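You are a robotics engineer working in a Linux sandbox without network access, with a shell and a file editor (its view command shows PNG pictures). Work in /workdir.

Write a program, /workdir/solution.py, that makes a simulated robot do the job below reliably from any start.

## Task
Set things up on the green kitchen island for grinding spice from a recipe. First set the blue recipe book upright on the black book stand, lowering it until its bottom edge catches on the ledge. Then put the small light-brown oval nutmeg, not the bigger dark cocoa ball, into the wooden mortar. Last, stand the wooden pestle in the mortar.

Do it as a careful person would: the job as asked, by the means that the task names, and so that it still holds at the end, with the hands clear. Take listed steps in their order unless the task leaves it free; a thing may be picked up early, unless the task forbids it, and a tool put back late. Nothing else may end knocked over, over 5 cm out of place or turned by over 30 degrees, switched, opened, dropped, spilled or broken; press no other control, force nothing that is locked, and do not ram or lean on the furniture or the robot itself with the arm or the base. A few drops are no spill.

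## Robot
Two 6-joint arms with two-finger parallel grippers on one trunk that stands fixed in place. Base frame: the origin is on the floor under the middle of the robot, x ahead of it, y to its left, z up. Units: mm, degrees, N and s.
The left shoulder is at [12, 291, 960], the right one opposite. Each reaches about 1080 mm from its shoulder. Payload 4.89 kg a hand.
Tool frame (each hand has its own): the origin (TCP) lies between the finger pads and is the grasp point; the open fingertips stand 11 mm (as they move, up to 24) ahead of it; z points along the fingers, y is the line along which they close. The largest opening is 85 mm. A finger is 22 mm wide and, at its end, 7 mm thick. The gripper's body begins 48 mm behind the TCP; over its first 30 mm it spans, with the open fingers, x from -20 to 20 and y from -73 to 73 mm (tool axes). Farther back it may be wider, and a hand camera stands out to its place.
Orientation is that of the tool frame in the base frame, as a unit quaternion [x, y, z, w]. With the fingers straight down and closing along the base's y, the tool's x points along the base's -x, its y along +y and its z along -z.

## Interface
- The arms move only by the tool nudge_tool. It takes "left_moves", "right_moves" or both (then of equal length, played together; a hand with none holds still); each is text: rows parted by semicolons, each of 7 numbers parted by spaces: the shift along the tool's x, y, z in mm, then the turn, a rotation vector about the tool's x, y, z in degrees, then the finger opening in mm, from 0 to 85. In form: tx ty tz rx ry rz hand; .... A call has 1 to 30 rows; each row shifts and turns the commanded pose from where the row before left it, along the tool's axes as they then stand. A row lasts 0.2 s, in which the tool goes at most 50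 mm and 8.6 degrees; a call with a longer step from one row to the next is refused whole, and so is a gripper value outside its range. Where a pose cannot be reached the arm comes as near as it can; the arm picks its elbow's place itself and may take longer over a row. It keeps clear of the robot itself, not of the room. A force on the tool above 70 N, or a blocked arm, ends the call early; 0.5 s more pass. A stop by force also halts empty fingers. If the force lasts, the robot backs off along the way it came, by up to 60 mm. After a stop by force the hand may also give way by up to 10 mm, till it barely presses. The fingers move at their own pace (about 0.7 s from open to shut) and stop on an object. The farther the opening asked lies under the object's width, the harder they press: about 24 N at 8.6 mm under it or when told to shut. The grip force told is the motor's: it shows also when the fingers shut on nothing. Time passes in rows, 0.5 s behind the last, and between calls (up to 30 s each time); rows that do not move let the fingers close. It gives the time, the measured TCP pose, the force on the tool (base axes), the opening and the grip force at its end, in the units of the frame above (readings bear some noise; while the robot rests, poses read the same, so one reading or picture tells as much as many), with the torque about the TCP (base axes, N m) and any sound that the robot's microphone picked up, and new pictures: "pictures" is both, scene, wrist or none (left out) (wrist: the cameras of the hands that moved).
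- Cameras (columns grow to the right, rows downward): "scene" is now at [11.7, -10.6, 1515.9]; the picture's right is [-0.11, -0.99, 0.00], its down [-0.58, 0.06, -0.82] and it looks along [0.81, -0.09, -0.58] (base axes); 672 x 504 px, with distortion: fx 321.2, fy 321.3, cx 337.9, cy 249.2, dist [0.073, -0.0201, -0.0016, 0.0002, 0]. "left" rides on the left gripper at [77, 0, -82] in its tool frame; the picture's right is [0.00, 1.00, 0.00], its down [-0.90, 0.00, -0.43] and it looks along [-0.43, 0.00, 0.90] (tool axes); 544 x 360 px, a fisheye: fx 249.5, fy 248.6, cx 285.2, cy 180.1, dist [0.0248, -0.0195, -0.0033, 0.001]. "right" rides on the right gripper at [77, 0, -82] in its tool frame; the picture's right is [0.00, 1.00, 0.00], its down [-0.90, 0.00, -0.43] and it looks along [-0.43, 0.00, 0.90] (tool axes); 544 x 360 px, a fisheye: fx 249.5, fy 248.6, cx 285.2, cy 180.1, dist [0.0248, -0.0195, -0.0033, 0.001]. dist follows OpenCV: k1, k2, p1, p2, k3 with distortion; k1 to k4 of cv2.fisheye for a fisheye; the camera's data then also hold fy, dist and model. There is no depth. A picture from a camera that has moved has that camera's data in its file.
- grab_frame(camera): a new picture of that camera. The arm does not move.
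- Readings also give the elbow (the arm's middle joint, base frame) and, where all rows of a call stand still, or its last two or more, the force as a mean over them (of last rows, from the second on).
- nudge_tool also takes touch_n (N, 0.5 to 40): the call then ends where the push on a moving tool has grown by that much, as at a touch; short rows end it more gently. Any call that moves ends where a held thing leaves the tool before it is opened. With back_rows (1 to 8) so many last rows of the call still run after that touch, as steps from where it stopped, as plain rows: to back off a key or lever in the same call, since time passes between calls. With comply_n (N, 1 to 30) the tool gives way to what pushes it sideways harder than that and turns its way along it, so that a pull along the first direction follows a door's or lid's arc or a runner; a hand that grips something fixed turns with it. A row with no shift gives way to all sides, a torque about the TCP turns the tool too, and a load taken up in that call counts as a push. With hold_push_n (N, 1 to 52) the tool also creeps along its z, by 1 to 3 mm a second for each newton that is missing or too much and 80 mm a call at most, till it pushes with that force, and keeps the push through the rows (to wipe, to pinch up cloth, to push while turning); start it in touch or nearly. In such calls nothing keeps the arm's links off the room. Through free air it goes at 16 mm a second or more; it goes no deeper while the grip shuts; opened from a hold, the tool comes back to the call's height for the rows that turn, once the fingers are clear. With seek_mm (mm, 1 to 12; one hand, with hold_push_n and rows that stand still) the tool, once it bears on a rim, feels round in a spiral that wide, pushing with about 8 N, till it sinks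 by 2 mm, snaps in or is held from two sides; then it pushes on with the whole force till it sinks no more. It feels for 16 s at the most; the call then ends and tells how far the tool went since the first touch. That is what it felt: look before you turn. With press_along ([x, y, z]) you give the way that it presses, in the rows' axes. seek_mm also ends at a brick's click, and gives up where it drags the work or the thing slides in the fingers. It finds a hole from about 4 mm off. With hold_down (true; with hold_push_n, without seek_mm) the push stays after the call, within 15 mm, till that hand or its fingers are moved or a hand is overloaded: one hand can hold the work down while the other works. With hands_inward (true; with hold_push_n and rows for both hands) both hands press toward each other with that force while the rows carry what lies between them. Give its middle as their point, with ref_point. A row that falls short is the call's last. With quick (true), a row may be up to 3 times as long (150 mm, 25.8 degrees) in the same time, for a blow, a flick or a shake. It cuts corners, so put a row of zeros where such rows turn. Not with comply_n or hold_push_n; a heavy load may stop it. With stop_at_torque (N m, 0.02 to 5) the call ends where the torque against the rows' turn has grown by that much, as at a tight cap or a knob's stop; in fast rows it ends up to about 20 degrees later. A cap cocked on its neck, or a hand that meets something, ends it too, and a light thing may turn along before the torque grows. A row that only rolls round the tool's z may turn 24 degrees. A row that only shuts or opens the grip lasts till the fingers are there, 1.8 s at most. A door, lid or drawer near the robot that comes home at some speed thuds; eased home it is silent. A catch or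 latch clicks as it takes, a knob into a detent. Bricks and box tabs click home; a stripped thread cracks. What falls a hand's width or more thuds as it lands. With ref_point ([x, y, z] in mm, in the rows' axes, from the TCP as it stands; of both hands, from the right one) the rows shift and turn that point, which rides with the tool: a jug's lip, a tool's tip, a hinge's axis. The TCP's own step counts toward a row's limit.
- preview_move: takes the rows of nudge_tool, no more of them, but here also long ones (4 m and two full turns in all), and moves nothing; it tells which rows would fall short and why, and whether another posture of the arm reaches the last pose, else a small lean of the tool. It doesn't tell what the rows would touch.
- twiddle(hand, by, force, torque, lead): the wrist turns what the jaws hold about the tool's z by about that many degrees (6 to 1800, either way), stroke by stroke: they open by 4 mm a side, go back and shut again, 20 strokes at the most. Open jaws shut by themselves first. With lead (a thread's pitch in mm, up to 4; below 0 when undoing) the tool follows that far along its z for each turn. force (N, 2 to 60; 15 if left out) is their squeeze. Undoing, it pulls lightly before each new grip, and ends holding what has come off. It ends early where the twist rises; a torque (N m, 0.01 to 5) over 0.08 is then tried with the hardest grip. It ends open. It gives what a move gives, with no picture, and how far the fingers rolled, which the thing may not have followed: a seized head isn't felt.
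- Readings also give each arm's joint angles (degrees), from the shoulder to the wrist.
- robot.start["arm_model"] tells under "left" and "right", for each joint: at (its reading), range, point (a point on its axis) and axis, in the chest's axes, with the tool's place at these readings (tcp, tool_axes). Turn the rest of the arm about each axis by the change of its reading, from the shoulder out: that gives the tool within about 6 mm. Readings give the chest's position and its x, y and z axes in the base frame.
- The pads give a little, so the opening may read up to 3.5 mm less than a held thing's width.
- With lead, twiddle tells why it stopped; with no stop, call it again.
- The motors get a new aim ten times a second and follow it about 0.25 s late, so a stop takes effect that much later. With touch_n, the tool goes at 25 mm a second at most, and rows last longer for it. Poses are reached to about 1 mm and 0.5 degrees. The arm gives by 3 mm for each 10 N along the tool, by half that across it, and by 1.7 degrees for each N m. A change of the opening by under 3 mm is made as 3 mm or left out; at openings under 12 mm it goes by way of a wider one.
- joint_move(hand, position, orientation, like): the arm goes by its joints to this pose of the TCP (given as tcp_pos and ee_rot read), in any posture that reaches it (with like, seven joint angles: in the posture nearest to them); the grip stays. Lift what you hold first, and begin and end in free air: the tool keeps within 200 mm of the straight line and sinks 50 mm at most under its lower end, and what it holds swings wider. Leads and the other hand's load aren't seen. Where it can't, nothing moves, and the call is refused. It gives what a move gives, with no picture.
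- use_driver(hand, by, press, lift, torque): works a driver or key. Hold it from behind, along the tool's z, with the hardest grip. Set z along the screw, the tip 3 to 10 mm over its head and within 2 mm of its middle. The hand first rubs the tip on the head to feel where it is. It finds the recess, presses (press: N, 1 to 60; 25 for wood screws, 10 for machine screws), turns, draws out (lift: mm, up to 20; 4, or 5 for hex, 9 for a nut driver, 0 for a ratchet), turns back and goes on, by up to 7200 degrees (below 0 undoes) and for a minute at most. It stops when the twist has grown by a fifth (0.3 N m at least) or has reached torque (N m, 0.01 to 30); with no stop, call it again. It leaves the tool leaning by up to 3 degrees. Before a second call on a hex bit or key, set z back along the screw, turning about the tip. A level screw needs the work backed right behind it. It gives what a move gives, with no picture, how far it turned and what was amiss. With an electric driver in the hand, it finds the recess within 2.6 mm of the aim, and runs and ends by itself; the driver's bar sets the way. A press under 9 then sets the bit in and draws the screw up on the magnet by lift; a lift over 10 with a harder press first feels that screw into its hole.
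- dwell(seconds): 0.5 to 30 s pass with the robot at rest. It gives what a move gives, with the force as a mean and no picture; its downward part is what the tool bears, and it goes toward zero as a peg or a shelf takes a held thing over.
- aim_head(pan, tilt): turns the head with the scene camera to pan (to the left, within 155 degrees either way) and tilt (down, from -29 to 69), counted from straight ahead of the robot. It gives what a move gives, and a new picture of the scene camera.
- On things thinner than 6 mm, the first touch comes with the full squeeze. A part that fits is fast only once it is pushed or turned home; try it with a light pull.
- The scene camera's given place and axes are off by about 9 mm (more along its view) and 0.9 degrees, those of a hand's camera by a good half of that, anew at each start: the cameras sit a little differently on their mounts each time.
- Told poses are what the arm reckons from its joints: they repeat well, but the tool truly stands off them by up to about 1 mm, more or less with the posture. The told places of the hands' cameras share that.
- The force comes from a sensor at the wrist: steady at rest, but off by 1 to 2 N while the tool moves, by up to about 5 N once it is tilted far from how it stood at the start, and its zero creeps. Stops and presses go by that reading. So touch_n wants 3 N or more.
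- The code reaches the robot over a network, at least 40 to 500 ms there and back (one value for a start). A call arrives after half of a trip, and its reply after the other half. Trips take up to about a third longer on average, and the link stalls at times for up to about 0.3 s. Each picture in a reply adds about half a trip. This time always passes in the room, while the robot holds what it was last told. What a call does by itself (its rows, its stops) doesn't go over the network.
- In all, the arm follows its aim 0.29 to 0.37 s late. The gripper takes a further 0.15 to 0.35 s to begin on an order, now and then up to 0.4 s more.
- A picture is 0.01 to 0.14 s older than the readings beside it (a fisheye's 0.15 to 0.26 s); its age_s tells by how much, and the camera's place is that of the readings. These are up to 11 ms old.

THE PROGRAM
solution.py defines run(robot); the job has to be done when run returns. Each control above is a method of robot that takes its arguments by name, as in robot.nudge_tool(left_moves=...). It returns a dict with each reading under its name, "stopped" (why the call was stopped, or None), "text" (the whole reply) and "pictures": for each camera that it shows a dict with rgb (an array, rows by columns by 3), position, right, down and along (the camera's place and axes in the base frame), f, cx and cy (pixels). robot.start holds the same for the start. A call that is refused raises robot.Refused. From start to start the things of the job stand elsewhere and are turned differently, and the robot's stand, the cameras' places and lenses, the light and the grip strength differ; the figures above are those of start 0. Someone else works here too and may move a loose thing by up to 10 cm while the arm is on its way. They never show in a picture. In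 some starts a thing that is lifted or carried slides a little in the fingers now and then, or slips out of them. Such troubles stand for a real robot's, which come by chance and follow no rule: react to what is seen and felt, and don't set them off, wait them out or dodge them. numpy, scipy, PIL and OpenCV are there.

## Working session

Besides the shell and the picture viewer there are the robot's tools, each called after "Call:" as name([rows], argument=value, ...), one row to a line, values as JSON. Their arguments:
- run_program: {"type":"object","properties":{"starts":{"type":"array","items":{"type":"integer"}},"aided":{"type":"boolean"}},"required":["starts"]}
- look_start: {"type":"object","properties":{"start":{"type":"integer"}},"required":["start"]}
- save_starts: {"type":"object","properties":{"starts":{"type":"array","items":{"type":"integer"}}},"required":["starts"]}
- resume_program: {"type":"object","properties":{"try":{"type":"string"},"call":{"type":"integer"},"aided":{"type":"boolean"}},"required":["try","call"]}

Start 0 reads:
t: 0.0
left_tcp_pos: [349.4, 168.9, 1408.2]
left_ee_rot: [0.0, 1.0, 0.0, 0.0]
left_wrist_force: [0.0, 0.0, 0.0]
left_torque: [0.0, 0.0, 0.0]
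left_finger_gap: 85.3
left_grip_force: 0.1
left_joint angles: [20.5, -3.8, 0.0, 51.0, 47.2, 90.0, 20.5]
left_elbow: [31.0, 423.0, 1384.2]
right_tcp_pos: [338.0, -190.3, 1365.3]
right_ee_rot: [0.0, 1.0, 0.0, 0.001]
right_wrist_force: [0.0, 0.0, 0.0]
right_torque: [0.0, 0.0, 0.0]
right_finger_gap: 85.3
right_grip_force: 0.1
right_joint angles: [17.7, -11.2, 0.0, 65.2, 54.1, 90.0, 17.8]
right_elbow: [-21.0, -439.2, 1377.1]
chest position: [-0.2, 0.1, 959.9]
chest axes: [[1.0, 0.0004, 0.0], [-0.0004, 1.0, 0.0], [0.0, 0.0, 1.0]]
head pan, tilt: [-6.2, 35.4]
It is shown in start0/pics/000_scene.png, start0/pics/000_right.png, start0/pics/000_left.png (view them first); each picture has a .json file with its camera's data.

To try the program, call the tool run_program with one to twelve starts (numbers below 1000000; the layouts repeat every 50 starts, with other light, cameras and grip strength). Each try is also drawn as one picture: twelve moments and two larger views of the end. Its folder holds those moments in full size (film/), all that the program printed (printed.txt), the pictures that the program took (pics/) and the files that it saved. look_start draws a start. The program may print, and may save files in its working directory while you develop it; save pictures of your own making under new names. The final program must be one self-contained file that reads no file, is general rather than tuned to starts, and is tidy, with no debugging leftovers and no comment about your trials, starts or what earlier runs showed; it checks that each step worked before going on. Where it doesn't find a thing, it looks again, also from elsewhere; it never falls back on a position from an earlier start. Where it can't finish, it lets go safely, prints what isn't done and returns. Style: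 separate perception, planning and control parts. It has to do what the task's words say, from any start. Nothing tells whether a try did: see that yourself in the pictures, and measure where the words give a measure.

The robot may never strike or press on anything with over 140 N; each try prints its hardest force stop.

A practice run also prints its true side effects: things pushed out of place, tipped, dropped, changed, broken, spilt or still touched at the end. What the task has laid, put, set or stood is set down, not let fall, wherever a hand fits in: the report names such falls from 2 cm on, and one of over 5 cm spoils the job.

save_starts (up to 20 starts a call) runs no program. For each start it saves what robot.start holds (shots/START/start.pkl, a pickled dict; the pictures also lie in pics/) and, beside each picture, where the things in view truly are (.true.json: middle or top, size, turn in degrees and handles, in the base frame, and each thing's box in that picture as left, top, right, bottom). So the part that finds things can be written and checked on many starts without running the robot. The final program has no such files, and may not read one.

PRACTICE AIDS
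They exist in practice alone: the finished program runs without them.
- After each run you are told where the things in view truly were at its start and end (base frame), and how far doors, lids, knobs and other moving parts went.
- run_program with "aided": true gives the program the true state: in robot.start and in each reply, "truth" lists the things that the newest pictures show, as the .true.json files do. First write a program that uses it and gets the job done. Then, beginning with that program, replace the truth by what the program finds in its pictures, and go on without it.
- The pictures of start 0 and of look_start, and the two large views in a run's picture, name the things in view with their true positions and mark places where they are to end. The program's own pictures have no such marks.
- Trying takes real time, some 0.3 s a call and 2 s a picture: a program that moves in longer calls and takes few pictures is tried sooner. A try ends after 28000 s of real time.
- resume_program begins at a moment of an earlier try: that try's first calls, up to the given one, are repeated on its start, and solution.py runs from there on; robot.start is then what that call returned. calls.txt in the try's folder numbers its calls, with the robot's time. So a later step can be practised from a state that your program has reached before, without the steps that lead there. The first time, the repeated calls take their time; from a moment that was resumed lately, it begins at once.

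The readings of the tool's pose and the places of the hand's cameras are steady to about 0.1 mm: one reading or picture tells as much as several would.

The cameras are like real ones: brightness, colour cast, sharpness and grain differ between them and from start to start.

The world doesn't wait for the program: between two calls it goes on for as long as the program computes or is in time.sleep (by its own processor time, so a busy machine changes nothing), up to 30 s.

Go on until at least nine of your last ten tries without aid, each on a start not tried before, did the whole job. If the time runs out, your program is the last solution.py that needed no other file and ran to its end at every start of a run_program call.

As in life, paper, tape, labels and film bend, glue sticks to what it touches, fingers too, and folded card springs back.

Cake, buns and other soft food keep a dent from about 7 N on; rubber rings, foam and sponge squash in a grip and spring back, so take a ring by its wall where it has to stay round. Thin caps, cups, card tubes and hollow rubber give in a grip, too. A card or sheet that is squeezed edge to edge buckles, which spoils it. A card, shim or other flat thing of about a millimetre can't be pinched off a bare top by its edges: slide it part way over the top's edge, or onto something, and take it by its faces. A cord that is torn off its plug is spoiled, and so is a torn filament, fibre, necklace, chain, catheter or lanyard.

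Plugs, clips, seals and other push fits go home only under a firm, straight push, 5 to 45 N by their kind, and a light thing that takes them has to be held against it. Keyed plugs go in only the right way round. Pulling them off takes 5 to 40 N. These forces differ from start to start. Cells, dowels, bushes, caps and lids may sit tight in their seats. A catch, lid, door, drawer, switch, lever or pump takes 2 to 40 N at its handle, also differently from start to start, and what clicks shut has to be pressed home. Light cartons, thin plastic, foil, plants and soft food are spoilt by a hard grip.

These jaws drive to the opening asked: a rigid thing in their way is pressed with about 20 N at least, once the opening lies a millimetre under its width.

```bash
cd /workdir; ls -laR . | head -50; cat start0/pics/*.json; nproc; free -g; python3 -V; pip list 2>/dev/null
```

```text
.:
total 16
drwxr-xr-x  4 agent agent 4096 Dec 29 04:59 .
drwxr-xr-x 22 root  root  4096 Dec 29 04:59 ..
drwxr-xr-x  2 agent agent 4096 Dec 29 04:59 pics
drwxr-xr-x  3 agent agent 4096 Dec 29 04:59 start0

./pics:
total 8
drwxr-xr-x 2 agent agent 4096 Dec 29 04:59 .
drwxr-xr-x 4 agent agent 4096 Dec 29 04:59 ..

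./start0:
total 12
drwxr-xr-x 3 agent agent 4096 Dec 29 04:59 .
drwxr-xr-x 4 agent agent 4096 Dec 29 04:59 ..
drwxr-xr-x 2 agent agent 4096 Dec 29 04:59 pics

./start0/pics:
total 980
drwxr-xr-x 2 agent agent   4096 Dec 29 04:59 .
drwxr-xr-x 3 agent agent   4096 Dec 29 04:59 ..
-rw-r--r-- 1 agent agent    269 Jan  1  1970 000_left.json
-rw-r--r-- 1 agent agent 261799 Jan  1  1970 000_left.png
-rw-r--r-- 1 agent agent    272 Jan  1  1970 000_right.json
-rw-r--r-- 1 agent agent 253975 Jan  1  1970 000_right.png
-rw-r--r-- 1 agent agent    274 Jan  1  1970 000_scene.json
-rw-r--r-- 1 agent agent 462602 Jan  1  1970 000_scene.png
{"position": [272.6, 169.3, 1490.4], "right": [-0.0001, 1.0, 0.0002], "down": [0.9018, 0.0001, 0.4322], "along": [0.4322, 0.0003, -0.9018], "f": 249.5, "cx": 285.2, "cy": 180.1, "fy": 248.6, "dist": [0.0248, -0.0195, -0.0033, 0.001], "model": "fisheye", "age_s": 0.213}{"position": [261.2, -190.4, 1446.3], "right": [0.0003, 1.0, -0.0001], "down": [0.9011, -0.0003, 0.4336], "along": [0.4336, -0.0002, -0.9011], "f": 249.5, "cx": 285.2, "cy": 180.1, "fy": 248.6, "dist": [0.0248, -0.0195, -0.0033, 0.001], "model": "fisheye", "age_s": 0.228}{"position": [11.7, -10.6, 1515.9], "right": [-0.1074, -0.9942, 0.0], "down": [-0.5754, 0.0622, -0.8155], "along": [0.8108, -0.0876, -0.5787], "f": 321.2, "cx": 337.9, "cy": 249.2, "fy": 321.3, "dist": [0.073, -0.0201, -0.0016, 0.0002, 0], "model": "radial", "age_s": 0.052}2
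               total        used        free      shared  buff/cache   available
Mem:               3           0           3           0           0           3
Swap:              0           0           0
Python 3.13.15
```

View /workdir/start0/pics/000_scene.png

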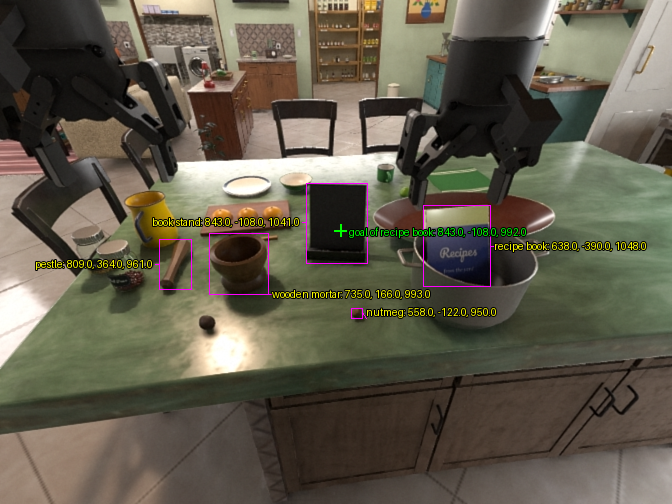

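View /workdir/start0/pics/000_right.png

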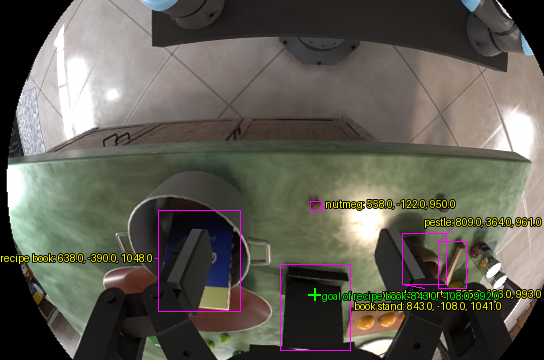

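View /workdir/start0/pics/000_left.png

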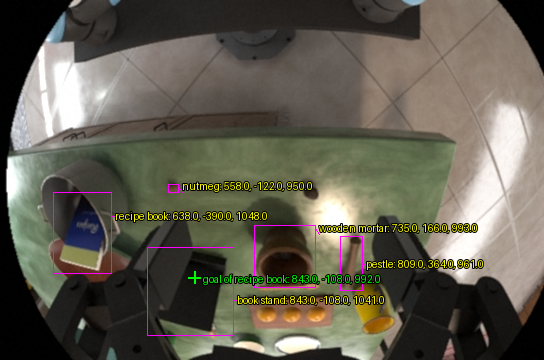

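Call:
save_starts(starts=[0,1,2,3,4,5,6,7,8,9,10,11,12,13,14,15,16,17,18,19])

```text
shots/0: start.pkl, pics/000_scene.true.json, pics/000_right.true.json, pics/000_left.true.json
shots/1: start.pkl, pics/000_scene.true.json, pics/000_right.true.json, pics/000_left.true.json
shots/2: start.pkl, pics/000_scene.true.json, pics/000_right.true.json, pics/000_left.true.json
shots/3: start.pkl, pics/000_scene.true.json, pics/000_right.true.json, pics/000_left.true.json
shots/4: start.pkl, pics/000_scene.true.json, pics/000_right.true.json, pics/000_left.true.json
shots/5: start.pkl, pics/000_scene.true.json, pics/000_right.true.json, pics/000_left.true.json
shots/6: start.pkl, pics/000_scene.true.json, pics/000_right.true.json, pics/000_left.true.json
shots/7: start.pkl, pics/000_scene.true.json, pics/000_right.true.json, pics/000_left.true.json
shots/8: start.pkl, pics/000_scene.true.json, pics/000_right.true.json, pics/000_left.true.json
shots/9: start.pkl, pics/000_scene.true.json, pics/000_right.true.json, pics/000_left.true.json
shots/10: start.pkl, pics/000_scene.true.json, pics/000_right.true.json, pics/000_left.true.json
shots/11: start.pkl, pics/000_scene.true.json, pics/000_right.true.json, pics/000_left.true.json
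shots/12: start.pkl, pics/000_scene.true.json, pics/000_right.true.json, pics/000_left.true.json
shots/13: start.pkl, pics/000_scene.true.json, pics/000_right.true.json, pics/000_left.true.json
shots/14: start.pkl, pics/000_scene.true.json, pics/000_right.true.json, pics/000_left.true.json
shots/15: start.pkl, pics/000_scene.true.json, pics/000_right.true.json, pics/000_left.true.json
shots/16: start.pkl, pics/000_scene.true.json, pics/000_right.true.json, pics/000_left.true.json
shots/17: start.pkl, pics/000_scene.true.json, pics/000_right.true.json, pics/000_left.true.json
shots/18: start.pkl, pics/000_scene.true.json, pics/000_right.true.json, pics/000_left.true.json
shots/19: start.pkl, pics/000_scene.true.json, pics/000_right.true.json, pics/000_left.true.json
```

```bash
cd /workdir; python3 -c "
import numpy, scipy, cv2, PIL
print(numpy.__version__, scipy.__version__, cv2.__version__, PIL.__version__)
"; python3 -c "import matplotlib" ; python3 -c "import sklearn"; python3 -c "import torch"; which gcc g++ cc
```

```text
2.3.5 1.16.1 4.12.0 12.3.0Traceback (most recent call last):
  File "<string>", line 1, in <module>
    import matplotlib
ModuleNotFoundError: No module named 'matplotlib'
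Traceback (most recent call last):
  File "<string>", line 1, in <module>
    import sklearn
ModuleNotFoundError: No module named 'sklearn'
Traceback (most recent call last):
  File "<string>", line 1, in <module>
    import torch
ModuleNotFoundError: No module named 'torch'
which: no gcc in (/usr/local/sbin:/usr/local/bin:/usr/sbin:/usr/bin:/sbin:/bin)
which: no g++ in (/usr/local/sbin:/usr/local/bin:/usr/sbin:/usr/bin:/sbin:/bin)
which: no cc in (/usr/local/sbin:/usr/local/bin:/usr/sbin:/usr/bin:/sbin:/bin)
```

```bash
cd /workdir; ls shots shots/0 shots/0/pics; cat shots/0/pics/000_scene.true.json; echo; python3 -c "
import pickle
d=pickle.load(open('shots/0/start.pkl','rb'))
for k,v in d.items():
    if k=='pictures':
        for c,p in v.items(): print(c,{a:(b.shape if hasattr(b,'shape') and b.size>10 else b) for a,b in p.items()})
    else: print(k,v)
"
```

```text
shots:
0
1
10
11
12
13
14
15
16
17
18
19
2
3
4
5
6
7
8
9

shots/0:
pics
start.pkl

shots/0/pics:
000_left.json
000_left.png
000_left.true.json
000_right.json
000_right.png
000_right.true.json
000_scene.json
000_scene.png
000_scene.true.json
{"time_s": 0.0, "things": [{"name": "recipe book", "centre": [638.0, -390.0, 1048.0], "size": [160.0, 86.0, 224.0], "yaw": -90.0, "tilt": 12, "foot_top_z": [930.0, 1166.0], "box": [423, 205, 490, 286]}, {"name": "book stand", "centre": [843.0, -108.0, 1041.0], "size": [180.0, 120.0, 202.0], "yaw": -101.0, "tilt": 0, "foot_top_z": [940.0, 1142.0], "box": [306, 183, 367, 263]}, {"name": "nutmeg", "centre": [558.0, -122.0, 950.0], "size": [29.0, 20.0, 21.0], "yaw": 120.0, "tilt": 0, "foot_top_z": [940.0, 961.0], "box": [351, 308, 362, 318]}, {"name": "wooden mortar", "centre": [735.0, 166.0, 993.0], "size": [144.0, 144.0, 105.0], "yaw": 107.0, "tilt": 0, "foot_top_z":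 [940.0, 1045.0], "box": [209, 233, 268, 294]}, {"name": "pestle", "centre": [809.0, 364.0, 961.0], "size": [200.0, 46.0, 46.0], "yaw": -180.0, "tilt": 9, "foot_top_z": [931.0, 990.0], "box": [159, 239, 191, 289]}]}
stopped None
text t: 0.0
left_tcp_pos: [349.4, 168.9, 1408.2]
left_ee_rot: [0.0, 1.0, 0.0, 0.0]
left_wrist_force: [0.0, 0.0, 0.0]
left_torque: [0.0, 0.0, 0.0]
left_finger_gap: 85.3
left_grip_force: 0.1
left_joint angles: [20.5, -3.8, 0.0, 51.0, 47.2, 90.0, 20.5]
left_elbow: [31.0, 423.0, 1384.2]
right_tcp_pos: [338.0, -190.3, 1365.3]
right_ee_rot: [0.0, 1.0, 0.0, 0.001]
right_wrist_force: [0.0, 0.0, 0.0]
right_torque: [0.0, 0.0, 0.0]
right_finger_gap: 85.3
right_grip_force: 0.1
right_joint angles: [17.7, -11.2, 0.0, 65.2, 54.1, 90.0, 17.8]
right_elbow: [-21.0, -439.2, 1377.1]
chest position: [-0.2, 0.1, 959.9]
chest axes: [[1.0, 0.0004, 0.0], [-0.0004, 1.0, 0.0], [0.0, 0.0, 1.0]]
head pan, tilt: [-6.2, 35.4]
t 0.0
left_tcp_pos [349.4, 168.9, 1408.2]
left_ee_rot [0.0, 1.0, 0.0, 0.0]
left_wrist_force [0.0, 0.0, 0.0]
left_torque [0.0, 0.0, 0.0]
left_finger_gap 85.3
left_grip_force 0.1
left_joint angles [20.5, -3.8, 0.0, 51.0, 47.2, 90.0, 20.5]
left_elbow [31.0, 423.0, 1384.2]
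right_tcp_pos [338.0, -190.3, 1365.3]
right_ee_rot [0.0, 1.0, 0.0, 0.001]
right_wrist_force [0.0, 0.0, 0.0]
right_torque [0.0, 0.0, 0.0]
right_finger_gap 85.3
right_grip_force 0.1
right_joint angles [17.7, -11.2, 0.0, 65.2, 54.1, 90.0, 17.8]
right_elbow [-21.0, -439.2, 1377.1]
chest position [-0.2, 0.1, 959.9]
chest axes [[1.0, 0.0004, 0.0], [-0.0004, 1.0, 0.0], [0.0, 0.0, 1.0]]
head pan, tilt [-6.2, 35.4]
scene {'position': array([  11.7,  -10.6, 1515.9]), 'right': array([-0.1074, -0.9942,  0.    ]), 'down': array([-0.5754,  0.0622, -0.8155]), 'along': array([ 0.8108, -0.0876, -0.5787]), 'f': 321.2, 'cx': 337.9, 'cy': 249.2, 'fy': 321.3, 'dist': array([ 0.073 , -0.0201, -0.0016,  0.0002,  0.    ]), 'model': 'radial', 'age_s': 0.052, 'rgb': (504, 672, 3)}
right {'position': array([ 261.2, -190.4, 1446.3]), 'right': array([ 3.e-04,  1.e+00, -1.e-04]), 'down': array([ 9.011e-01, -3.000e-04,  4.336e-01]), 'along': array([ 4.336e-01, -2.000e-04, -9.011e-01]), 'f': 249.5, 'cx': 285.2, 'cy': 180.1, 'fy': 248.6, 'dist': array([ 0.0248, -0.0195, -0.0033,  0.001 ]), 'model': 'fisheye', 'age_s': 0.228, 'rgb': (360, 544, 3)}
left {'position': array([ 272.6,  169.3, 1490.4]), 'right': array([-1.e-04,  1.e+00,  2.e-04]), 'down': array([9.018e-01, 1.000e-04, 4.322e-01]), 'along': array([ 4.322e-01,  3.000e-04, -9.018e-01]), 'f': 249.5, 'cx': 285.2, 'cy': 180.1, 'fy': 248.6, 'dist': array([ 0.0248, -0.0195, -0.0033,  0.001 ]), 'model': 'fisheye', 'age_s': 0.213, 'rgb': (360, 544, 3)}
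arm_model {'left': {'at': [20.47, -3.85, 0.0, 51.02, 47.16, 90.01, 20.49], 'range': [[-170.0, 170.0], [-95.0, 112.0], [0.0, 0.0], [2.0, 164.0], [-66.0, 273.0], [-170.0, 170.0], [-175.0, 175.0]], 'point': [[60.0, 420.0, 0.0], [11.7, 290.7, 0.0], [11.7, 290.7, 0.0], [30.9, 423.4, 424.0], [300.2, 322.9, 690.5], [255.8, 203.9, 690.5], [349.5, 168.9, 590.5]], 'axis': [[0.0, 0.0, -1.0], [0.3497, 0.9368, 0.0], [0.0, 0.0, 0.0], [0.3497, 0.9368, 0.0], [-0.3497, -0.9368, 0.0], [0.9368, -0.3497, -0.0003], [0.0002, -0.0002, 1.0]], 'slides': [False, False, False, False, False, False, False], 'tcp': [349.4, 169.0, 448.4], 'tool_axes': [[-1.0, -0.0003, 0.0002], [-0.0003, 1.0, 0.0002], [-0.0002, 0.0002, -1.0]]}, 'right': {'at': [17.74, -11.21, 0.0, 65.21, 54.06, 90.01, 17.77], 'range': [[-170.0, 170.0], [-95.0, 112.0], [0.0, 0.0], [2.0, 164.0], [-66.0, 273.0], [-170.0, 170.0], [-175.0, 175.0]], 'point': [[60.0, -420.0, 0.0], [18.0, -288.6, 0.0], [18.0, -288.6, 0.0], [-20.8, -438.5, 416.9], [281.2, -341.9, 647.3], [242.5, -220.9, 647.3], [337.9, -190.4, 547.4]], 'axis': [[0.0, 0.0, 1.0], [-0.3047, 0.9525, 0.0], [0.0, 0.0, 0.0], [-0.3047, 0.9525, 0.0], [0.3047, -0.9525, 0.0], [-0.9525, -0.3047, -0.0011], [0.001, 0.0002, -1.0]], 'slides': [False, False, False, False, False, False, False], 'tcp': [338.0, -190.4, 405.4], 'tool_axes': [[-1.0, 0.0005, -0.001], [0.0005, 1.0, 0.0002], [0.001, 0.0002, -1.0]]}}
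```

```bash
cd /workdir; mkdir -p dev view; cat > dev/montage.py <<'E'
import pickle, json, sys, numpy as np, cv2
def load(s): return pickle.load(open(f'/workdir/shots/{s}/start.pkl','rb'))
def truth(s):
    out={}
    for c in ['scene','left','right']:
        for t in json.load(open(f'/workdir/shots/{s}/pics/000_{c}.true.json'))['things']:
            out.setdefault(t['name'],t)
    return out
if __name__=='__main__':
    for s in range(20):
        t=truth(s); d=load(s)
        print(s, d['head pan, tilt'], d['pictures']['scene']['position'], d['chest position'], d['left_tcp_pos'], d['right_tcp_pos'])
        for k,v in t.items(): print('    ',k,v['centre'],v['size'],v['yaw'],v['tilt'],v['foot_top_z'])
    for g in range(5):
        ims=[]
        for s in range(4*g,4*g+4):
            im=load(s)['pictures']['scene']['rgb'][:,:,::-1].copy()
            cv2.putText(im,str(s),(5,490),0,1,(0,255,255),2)
            ims.append(im)
        cv2.imwrite(f'/workdir/view/m{g}.png',np.vstack([np.hstack(ims[:2]),np.hstack(ims[2:])]))
E
python3 dev/montage.py
```

```text
0 [-6.2, 35.4] [  11.7  -10.6 1515.9] [-0.2, 0.1, 959.9] [349.4, 168.9, 1408.2] [338.0, -190.3, 1365.3]
     recipe book [638.0, -390.0, 1048.0] [160.0, 86.0, 224.0] -90.0 12 [930.0, 1166.0]
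     book stand [843.0, -108.0, 1041.0] [180.0, 120.0, 202.0] -101.0 0 [940.0, 1142.0]
     nutmeg [558.0, -122.0, 950.0] [29.0, 20.0, 21.0] 120.0 0 [940.0, 961.0]
     wooden mortar [735.0, 166.0, 993.0] [144.0, 144.0, 105.0] 107.0 0 [940.0, 1045.0]
     pestle [809.0, 364.0, 961.0] [200.0, 46.0, 46.0] -180.0 9 [931.0, 990.0]
1 [-0.1, 35.3] [ 1.2400e+01 -2.0000e-01  1.5161e+03] [-0.1, 0.1, 959.9] [327.5, 208.6, 1393.3] [352.5, -161.8, 1365.0]
     recipe book [638.0, -340.0, 1048.0] [160.0, 86.0, 224.0] -90.0 12 [930.0, 1166.0]
     book stand [848.0, 0.0, 1041.0] [180.0, 120.0, 202.0] -155.0 0 [940.0, 1142.0]
     nutmeg [613.0, -27.0, 950.0] [29.0, 20.0, 21.0] -88.0 0 [940.0, 961.0]
     wooden mortar [742.0, 206.0, 993.0] [144.0, 144.0, 105.0] 90.0 0 [940.0, 1045.0]
     pestle [809.0, 413.0, 961.0] [200.0, 46.0, 46.0] -180.0 9 [931.0, 990.0]
2 [-7.2, 31.5] [  14.   -12.6 1522.7] [0.1, -0.0, 960.0] [350.0, 167.6, 1365.3] [372.2, -107.1, 1365.3]
     recipe book [638.0, -390.0, 1048.0] [160.0, 86.0, 224.0] -90.0 12 [930.0, 1166.0]
     book stand [696.0, -73.0, 1041.0] [180.0, 120.0, 202.0] -49.0 0 [940.0, 1142.0]
     nutmeg [510.0, 307.0, 950.0] [29.0, 20.0, 21.0] 47.0 0 [940.0, 961.0]
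     wooden mortar [768.0, 196.0, 993.0] [144.0, 144.0, 105.0] 57.0 0 [940.0, 1045.0]
     pestle [809.0, 363.0, 961.0] [200.0, 46.0, 46.0] -180.0 9 [931.0, 990.0]
3 [-4.9, 37.7] [  10.2   -8.3 1512. ] [0.1, 0.1, 959.9] [335.7, 194.8, 1364.7] [381.2, -72.8, 1365.0]
     recipe book [638.0, -340.0, 1048.0] [160.0, 86.0, 224.0] -90.0 12 [930.0, 1166.0]
     book stand [725.0, -18.0, 1041.0] [180.0, 120.0, 202.0] -100.0 0 [940.0, 1142.0]
     nutmeg [494.0, 337.0, 950.0] [29.0, 20.0, 21.0] 81.0 0 [940.0, 961.0]
     wooden mortar [701.0, 231.0, 993.0] [144.0, 144.0, 105.0] -143.0 0 [940.0, 1045.0]
     pestle [809.0, 414.0, 961.0] [200.0, 46.0, 46.0] -180.0 9 [931.0, 990.0]
4 [-9.2, 28.5] [  15.   -16.4 1528.1] [0.0, 0.0, 960.1] [338.1, 189.9, 1365.2] [364.9, -132.5, 1411.5]
     recipe book [688.0, -340.0, 1048.0] [160.0, 86.0, 224.0] -90.0 12 [930.0, 1166.0]
     book stand [879.0, -11.0, 1041.0] [180.0, 120.0, 202.0] 32.0 0 [940.0, 1142.0]
     nutmeg [705.0, 169.0, 950.0] [29.0, 20.0, 21.0] -143.0 0 [940.0, 961.0]
     wooden mortar [839.0, 262.0, 993.0] [144.0, 144.0, 105.0] 66.0 0 [940.0, 1045.0]
     pestle [859.0, 413.0, 961.0] [200.0, 46.0, 46.0] -180.0 9 [931.0, 990.0]
5 [0.4, 36.6] [1.260e+01 6.000e-01 1.513e+03] [-0.0, -0.1, 959.9] [341.1, 185.6, 1364.9] [376.3, -94.2, 1385.6]
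     recipe book [638.0, -340.0, 1048.0] [160.0, 86.0, 224.0] -90.0 12 [930.0, 1166.0]
     book stand [770.0, 17.0, 1041.0] [180.0, 120.0, 202.0] 161.0 0 [940.0, 1142.0]
     nutmeg [582.0, 102.0, 950.0] [29.0, 20.0, 21.0] -62.0 0 [940.0, 961.0]
     wooden mortar [811.0, 269.0, 993.0] [144.0, 144.0, 105.0] 5.0 0 [940.0, 1045.0]
     pestle [809.0, 414.0, 961.0] [200.0, 46.0, 46.0] -180.0 9 [931.0, 990.0]
6 [-5.2, 43.1] [   5.8   -8.3 1503.1] [0.0, -0.0, 960.0] [342.4, 183.4, 1364.7] [378.8, -82.4, 1365.3]
     recipe book [638.0, -340.0, 1048.0] [160.0, 86.0, 224.0] -90.0 12 [930.0, 1166.0]
     book stand [762.0, -51.0, 1041.0] [180.0, 120.0, 202.0] -30.0 0 [940.0, 1142.0]
     nutmeg [444.0, 134.0, 950.0] [29.0, 20.0, 21.0] -101.0 0 [940.0, 961.0]
     wooden mortar [702.0, 277.0, 993.0] [144.0, 144.0, 105.0] 98.0 0 [940.0, 1045.0]
     pestle [809.0, 413.0, 961.0] [200.0, 46.0, 46.0] -180.0 9 [931.0, 990.0]
7 [3.9, 32.1] [  14.1    6.7 1521.5] [-0.1, -0.1, 959.9] [340.6, 186.0, 1417.0] [372.3, -109.2, 1364.7]
     recipe book [688.0, -290.0, 1048.0] [160.0, 86.0, 224.0] -90.0 12 [930.0, 1166.0]
     book stand [853.0, 61.0, 1041.0] [180.0, 120.0, 202.0] -37.0 0 [940.0, 1142.0]
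     nutmeg [689.0, 247.0, 950.0] [29.0, 20.0, 21.0] 44.0 0 [940.0, 961.0]
     wooden mortar [848.0, 285.0, 993.0] [144.0, 144.0, 105.0] -73.0 0 [940.0, 1045.0]
     pestle [859.0, 463.0, 961.0] [200.0, 46.0, 46.0] -180.0 9 [931.0, 990.0]
8 [-0.1, 43.4] [ 5.9000e+00 -2.0000e-01  1.5026e+03] [-0.0, -0.2, 959.9] [316.4, 224.9, 1391.9] [380.8, -73.8, 1364.3]
     recipe book [638.0, -340.0, 1048.0] [160.0, 86.0, 224.0] -90.0 12 [930.0, 1166.0]
     book stand [786.0, 18.0, 1041.0] [180.0, 120.0, 202.0] 14.0 0 [940.0, 1142.0]
     nutmeg [446.0, 116.0, 950.0] [29.0, 20.0, 21.0] -125.0 0 [940.0, 961.0]
     wooden mortar [756.0, 247.0, 993.0] [144.0, 144.0, 105.0] -69.0 0 [940.0, 1045.0]
     pestle [809.0, 414.0, 961.0] [200.0, 46.0, 46.0] -180.0 9 [931.0, 990.0]
9 [-0.6, 34.9] [ 1.2600e+01 -1.0000e+00  1.5168e+03] [-0.1, -0.0, 960.1] [366.7, 301.1, 1401.4] [377.9, -87.7, 1364.3]
     recipe book [688.0, -340.0, 1048.0] [160.0, 86.0, 224.0] -90.0 12 [930.0, 1166.0]
     book stand [846.0, 3.0, 1041.0] [180.0, 120.0, 202.0] 33.0 0 [940.0, 1142.0]
     nutmeg [704.0, 375.0, 950.0] [29.0, 20.0, 21.0] -54.0 0 [940.0, 961.0]
     wooden mortar [844.0, 297.0, 993.0] [144.0, 144.0, 105.0] -91.0 0 [940.0, 1045.0]
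     pestle [859.0, 413.0, 961.0] [200.0, 46.0, 46.0] -180.0 9 [931.0, 990.0]
10 [-3.5, 30.2] [  15.2   -6.3 1524.9] [0.1, 0.2, 960.0] [357.3, 151.4, 1365.6] [352.1, -161.4, 1410.5]
     recipe book [588.0, -340.0, 1048.0] [160.0, 86.0, 224.0] -90.0 12 [930.0, 1166.0]
     book stand [796.0, -70.0, 1041.0] [180.0, 120.0, 202.0] 5.0 0 [940.0, 1142.0]
     nutmeg [577.0, -48.0, 950.0] [29.0, 20.0, 21.0] 73.0 0 [940.0, 961.0]
     wooden mortar [676.0, 201.0, 993.0] [144.0, 144.0, 105.0] 41.0 0 [940.0, 1045.0]
     pestle [759.0, 414.0, 961.0] [200.0, 46.0, 46.0] -180.0 9 [931.0, 990.0]
11 [3.5, 37.5] [  10.6    6.  1512.2] [-0.1, 0.1, 960.2] [348.3, 171.5, 1364.6] [373.4, -104.8, 1404.5]
     recipe book [688.0, -290.0, 1048.0] [160.0, 86.0, 224.0] -90.0 12 [930.0, 1166.0]
     book stand [850.0, 50.0, 1041.0] [180.0, 120.0, 202.0] 168.0 0 [940.0, 1142.0]
     nutmeg [626.0, 5.0, 950.0] [29.0, 20.0, 21.0] 49.0 0 [940.0, 961.0]
     wooden mortar [831.0, 278.0, 993.0] [144.0, 144.0, 105.0] 73.0 0 [940.0, 1045.0]
     pestle [859.0, 464.0, 961.0] [200.0, 46.0, 46.0] -180.0 9 [931.0, 990.0]
12 [-1.5, 28.5] [  16.3   -2.7 1528. ] [-0.0, -0.1, 960.1] [321.4, 216.6, 1405.0] [380.6, -75.1, 1365.1]
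     recipe book [688.0, -340.0, 1048.0] [160.0, 86.0, 224.0] -90.0 12 [930.0, 1166.0]
     book stand [903.0, -6.0, 1041.0] [180.0, 120.0, 202.0] -176.0 0 [940.0, 1142.0]
     nutmeg [528.0, 136.0, 950.0] [29.0, 20.0, 21.0] -108.0 0 [940.0, 961.0]
     wooden mortar [841.0, 293.0, 993.0] [144.0, 144.0, 105.0] -92.0 0 [940.0, 1045.0]
     pestle [859.0, 414.0, 961.0] [200.0, 46.0, 46.0] -180.0 9 [931.0, 990.0]
13 [-8.6, 40.0] [   7.7  -14.2 1508.1] [0.0, -0.1, 960.1] [353.9, 160.4, 1405.9] [370.7, -114.1, 1365.4]
     recipe book [638.0, -390.0, 1048.0] [160.0, 86.0, 224.0] -90.0 12 [930.0, 1166.0]
     book stand [798.0, -31.0, 1041.0] [180.0, 120.0, 202.0] -161.0 0 [940.0, 1142.0]
     nutmeg [471.0, 115.0, 950.0] [29.0, 20.0, 21.0] -125.0 0 [940.0, 961.0]
     wooden mortar [708.0, 149.0, 993.0] [144.0, 144.0, 105.0] -99.0 0 [940.0, 1045.0]
     pestle [809.0, 363.0, 961.0] [200.0, 46.0, 46.0] -180.0 9 [931.0, 990.0]
14 [-8.2, 27.6] [  15.6  -14.6 1529.5] [-0.2, -0.0, 960.1] [350.8, 167.2, 1364.8] [379.3, -84.3, 1365.8]
     recipe book [588.0, -390.0, 1048.0] [160.0, 86.0, 224.0] -90.0 12 [930.0, 1166.0]
     book stand [822.0, -109.0, 1041.0] [180.0, 120.0, 202.0] -155.0 0 [940.0, 1142.0]
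     nutmeg [502.0, 342.0, 950.0] [29.0, 20.0, 21.0] 66.0 0 [940.0, 961.0]
     wooden mortar [704.0, 132.0, 993.0] [144.0, 144.0, 105.0] -22.0 0 [940.0, 1045.0]
     pestle [759.0, 364.0, 961.0] [200.0, 46.0, 46.0] -180.0 9 [931.0, 990.0]
     cocoa ball [520.0, 230.0, 956.0] [38.0, 34.0, 33.0] 90.0 0 [940.0, 973.0]
15 [1.1, 26.1] [  17.3    2.1 1532.3] [0.1, -0.1, 960.1] [317.0, 224.0, 1364.9] [378.9, -83.2, 1365.6]
     recipe book [588.0, -290.0, 1048.0] [160.0, 86.0, 224.0] -90.0 12 [930.0, 1166.0]
     book stand [828.0, 40.0, 1041.0] [180.0, 120.0, 202.0] 172.0 0 [940.0, 1142.0]
     nutmeg [579.0, 99.0, 950.0] [29.0, 20.0, 21.0] -131.0 0 [940.0, 961.0]
     wooden mortar [669.0, 324.0, 993.0] [144.0, 144.0, 105.0] -3.0 0 [940.0, 1045.0]
     pestle [759.0, 464.0, 961.0] [200.0, 46.0, 46.0] -180.0 9 [931.0, 990.0]
     soup pot [530.0, -290.0, 1020.0] [346.0, 253.0, 160.0] 90.0 0 [940.0, 1100.0]
16 [-6.1, 29.7] [  24.3  -11.7 1520.5] [-0.0, 0.1, 959.9] [352.7, 161.4, 1365.2] [365.8, -128.7, 1396.1]
     recipe book [688.0, -340.0, 1048.0] [160.0, 86.0, 224.0] -90.0 12 [930.0, 1166.0]
     book stand [1010.0, -56.0, 1041.0] [180.0, 120.0, 202.0] 93.0 0 [940.0, 1142.0]
     nutmeg [499.0, 164.0, 950.0] [29.0, 20.0, 21.0] 107.0 0 [940.0, 961.0]
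     wooden mortar [801.0, -4.0, 993.0] [144.0, 144.0, 105.0] -143.0 0 [940.0, 1045.0]
     pestle [859.0, 413.0, 961.0] [200.0, 46.0, 46.0] -180.0 9 [931.0, 990.0]
17 [2.3, 29.0] [  15.9    4.  1527.2] [-0.0, -0.1, 959.9] [339.8, 188.1, 1415.7] [357.9, -149.5, 1406.8]
     recipe book [638.0, -290.0, 1048.0] [160.0, 86.0, 224.0] -90.0 12 [930.0, 1166.0]
     book stand [892.0, -2.0, 1041.0] [180.0, 120.0, 202.0] -8.0 0 [940.0, 1142.0]
     nutmeg [609.0, 10.0, 950.0] [29.0, 20.0, 21.0] -57.0 0 [940.0, 961.0]
     wooden mortar [717.0, 198.0, 993.0] [144.0, 144.0, 105.0] 67.0 0 [940.0, 1045.0]
     pestle [809.0, 464.0, 961.0] [200.0, 46.0, 46.0] -180.0 9 [931.0, 990.0]
18 [-5.7, 38.1] [   9.8   -9.6 1511.2] [0.1, 0.1, 959.8] [318.1, 221.9, 1365.2] [370.7, -114.5, 1364.8]
     recipe book [588.0, -340.0, 1048.0] [160.0, 86.0, 224.0] -90.0 12 [930.0, 1166.0]
     book stand [762.0, -61.0, 1041.0] [180.0, 120.0, 202.0] 73.0 0 [940.0, 1142.0]
     nutmeg [462.0, 269.0, 950.0] [29.0, 20.0, 21.0] 180.0 0 [940.0, 961.0]
     wooden mortar [704.0, 219.0, 993.0] [144.0, 144.0, 105.0] 38.0 0 [940.0, 1045.0]
     pestle [759.0, 413.0, 961.0] [200.0, 46.0, 46.0] -180.0 9 [931.0, 990.0]
19 [-5.3, 40.9] [   7.6   -8.6 1506.6] [-0.1, -0.1, 960.0] [340.7, 185.8, 1414.2] [350.7, -165.2, 1397.0]
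     recipe book [588.0, -390.0, 1048.0] [160.0, 86.0, 224.0] -90.0 12 [930.0, 1166.0]
     book stand [808.0, -90.0, 1041.0] [180.0, 120.0, 202.0] -105.0 0 [940.0, 1142.0]
     nutmeg [412.0, 81.0, 950.0] [29.0, 20.0, 21.0] -84.0 0 [940.0, 961.0]
     wooden mortar [661.0, 150.0, 993.0] [144.0, 144.0, 105.0] 45.0 0 [940.0, 1045.0]
     pestle [759.0, 364.0, 961.0] [200.0, 46.0, 46.0] -180.0 9 [931.0, 990.0]
```

View /workdir/view/m0.png

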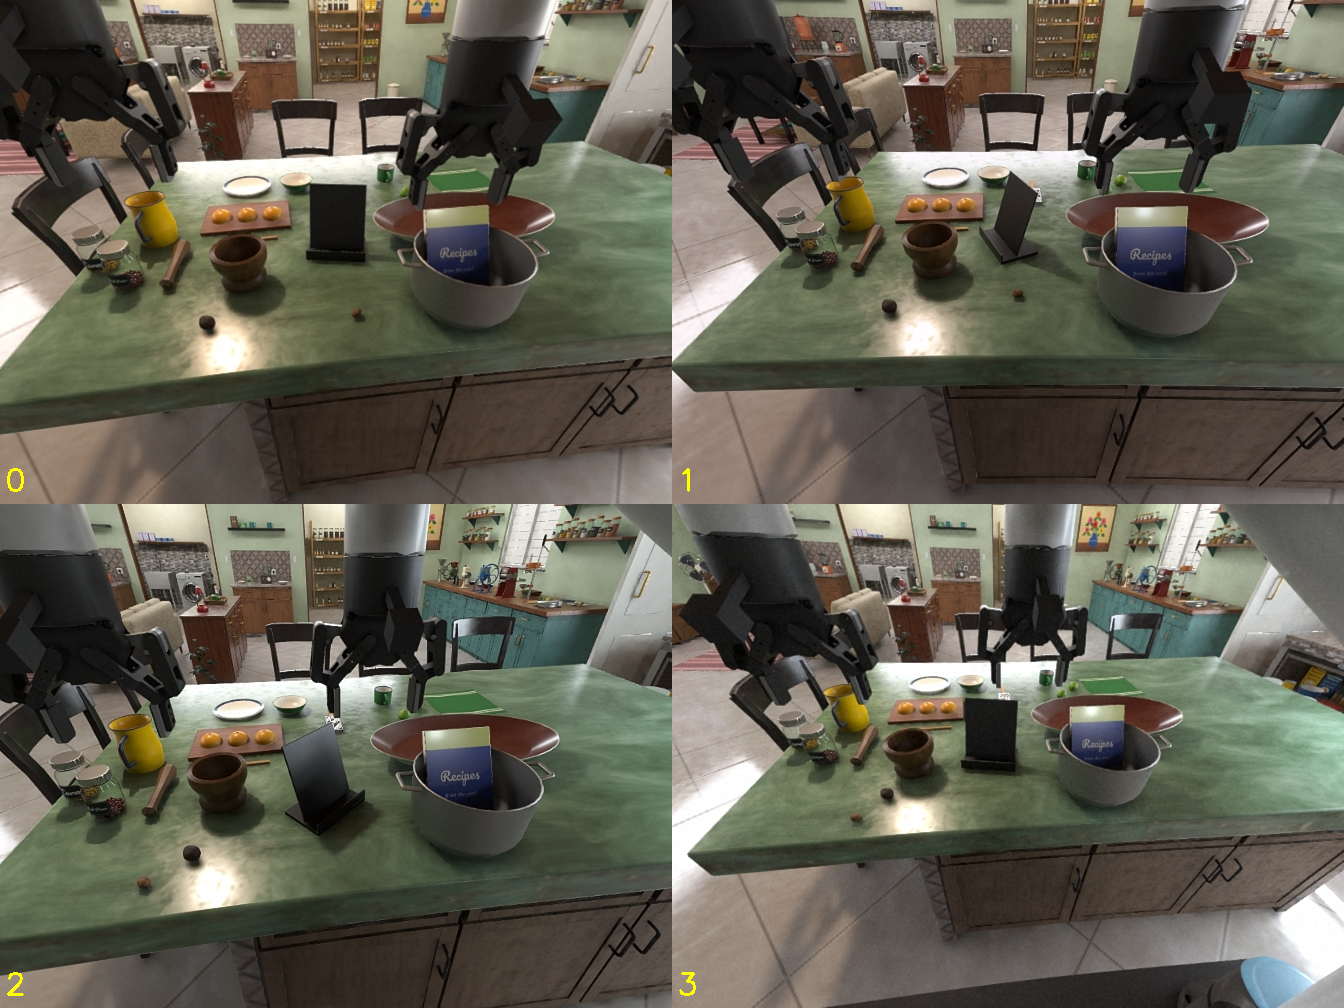

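View /workdir/view/m1.png

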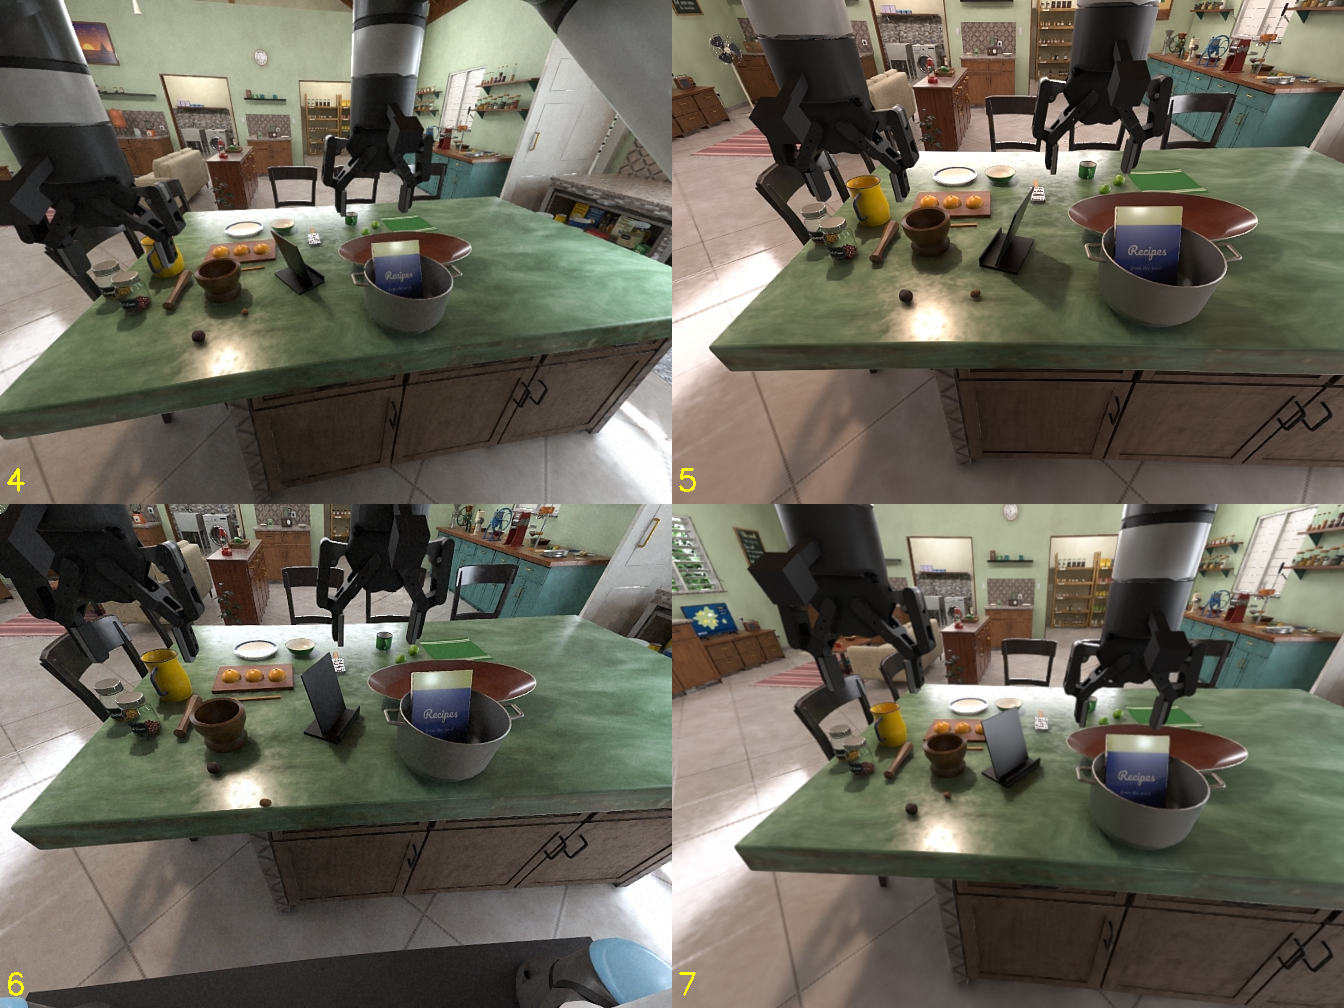

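```bash
cd /workdir; cat > dev/zoom.py <<'E'
import sys; sys.path.insert(0,'/workdir/dev')
from montage import *
def crops(name,cam,starts,size=330,pad=0.35,gamma=0.7):
    out=[]
    for s in starts:
        im=load(s)['pictures'][cam]['rgb'][:,:,::-1]
        th=[t for t in json.load(open(f'/workdir/shots/{s}/pics/000_{cam}.true.json'))['things'] if t['name']==name]
        if not th: continue
        l,t,r,b=th[0]['box']; c=((l+r)/2,(t+b)/2); h=max(r-l,b-t)*(0.5+pad)
        M=np.array([[size/2/h,0,size/2-c[0]*size/2/h],[0,size/2/h,size/2-c[1]*size/2/h]])
        o=cv2.warpAffine(im,M,(size,size),flags=cv2.INTER_CUBIC)
        o=(255*(o/255.)**gamma).astype(np.uint8)
        cv2.putText(o,f"{s} {th[0]['yaw']}",(5,20),0,.6,(0,255,255),1)
        out.append(o)
    return out
def grid(ims,n):
    while len(ims)%n: ims.append(np.zeros_like(ims[0]))
    return np.vstack([np.hstack(ims[i:i+n]) for i in range(0,len(ims),n)])
if __name__=='__main__':
    cv2.imwrite('/workdir/view/z1.png',grid(crops('recipe book','scene',[1,7])+crops('recipe book','right',[1,2,5])+crops('recipe book','left',[1,2,5]),4))
    cv2.imwrite('/workdir/view/z2.png',grid(crops('book stand','scene',range(20),260,0.2),5))
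E
python3 dev/zoom.py
```

```text
(no output)
```

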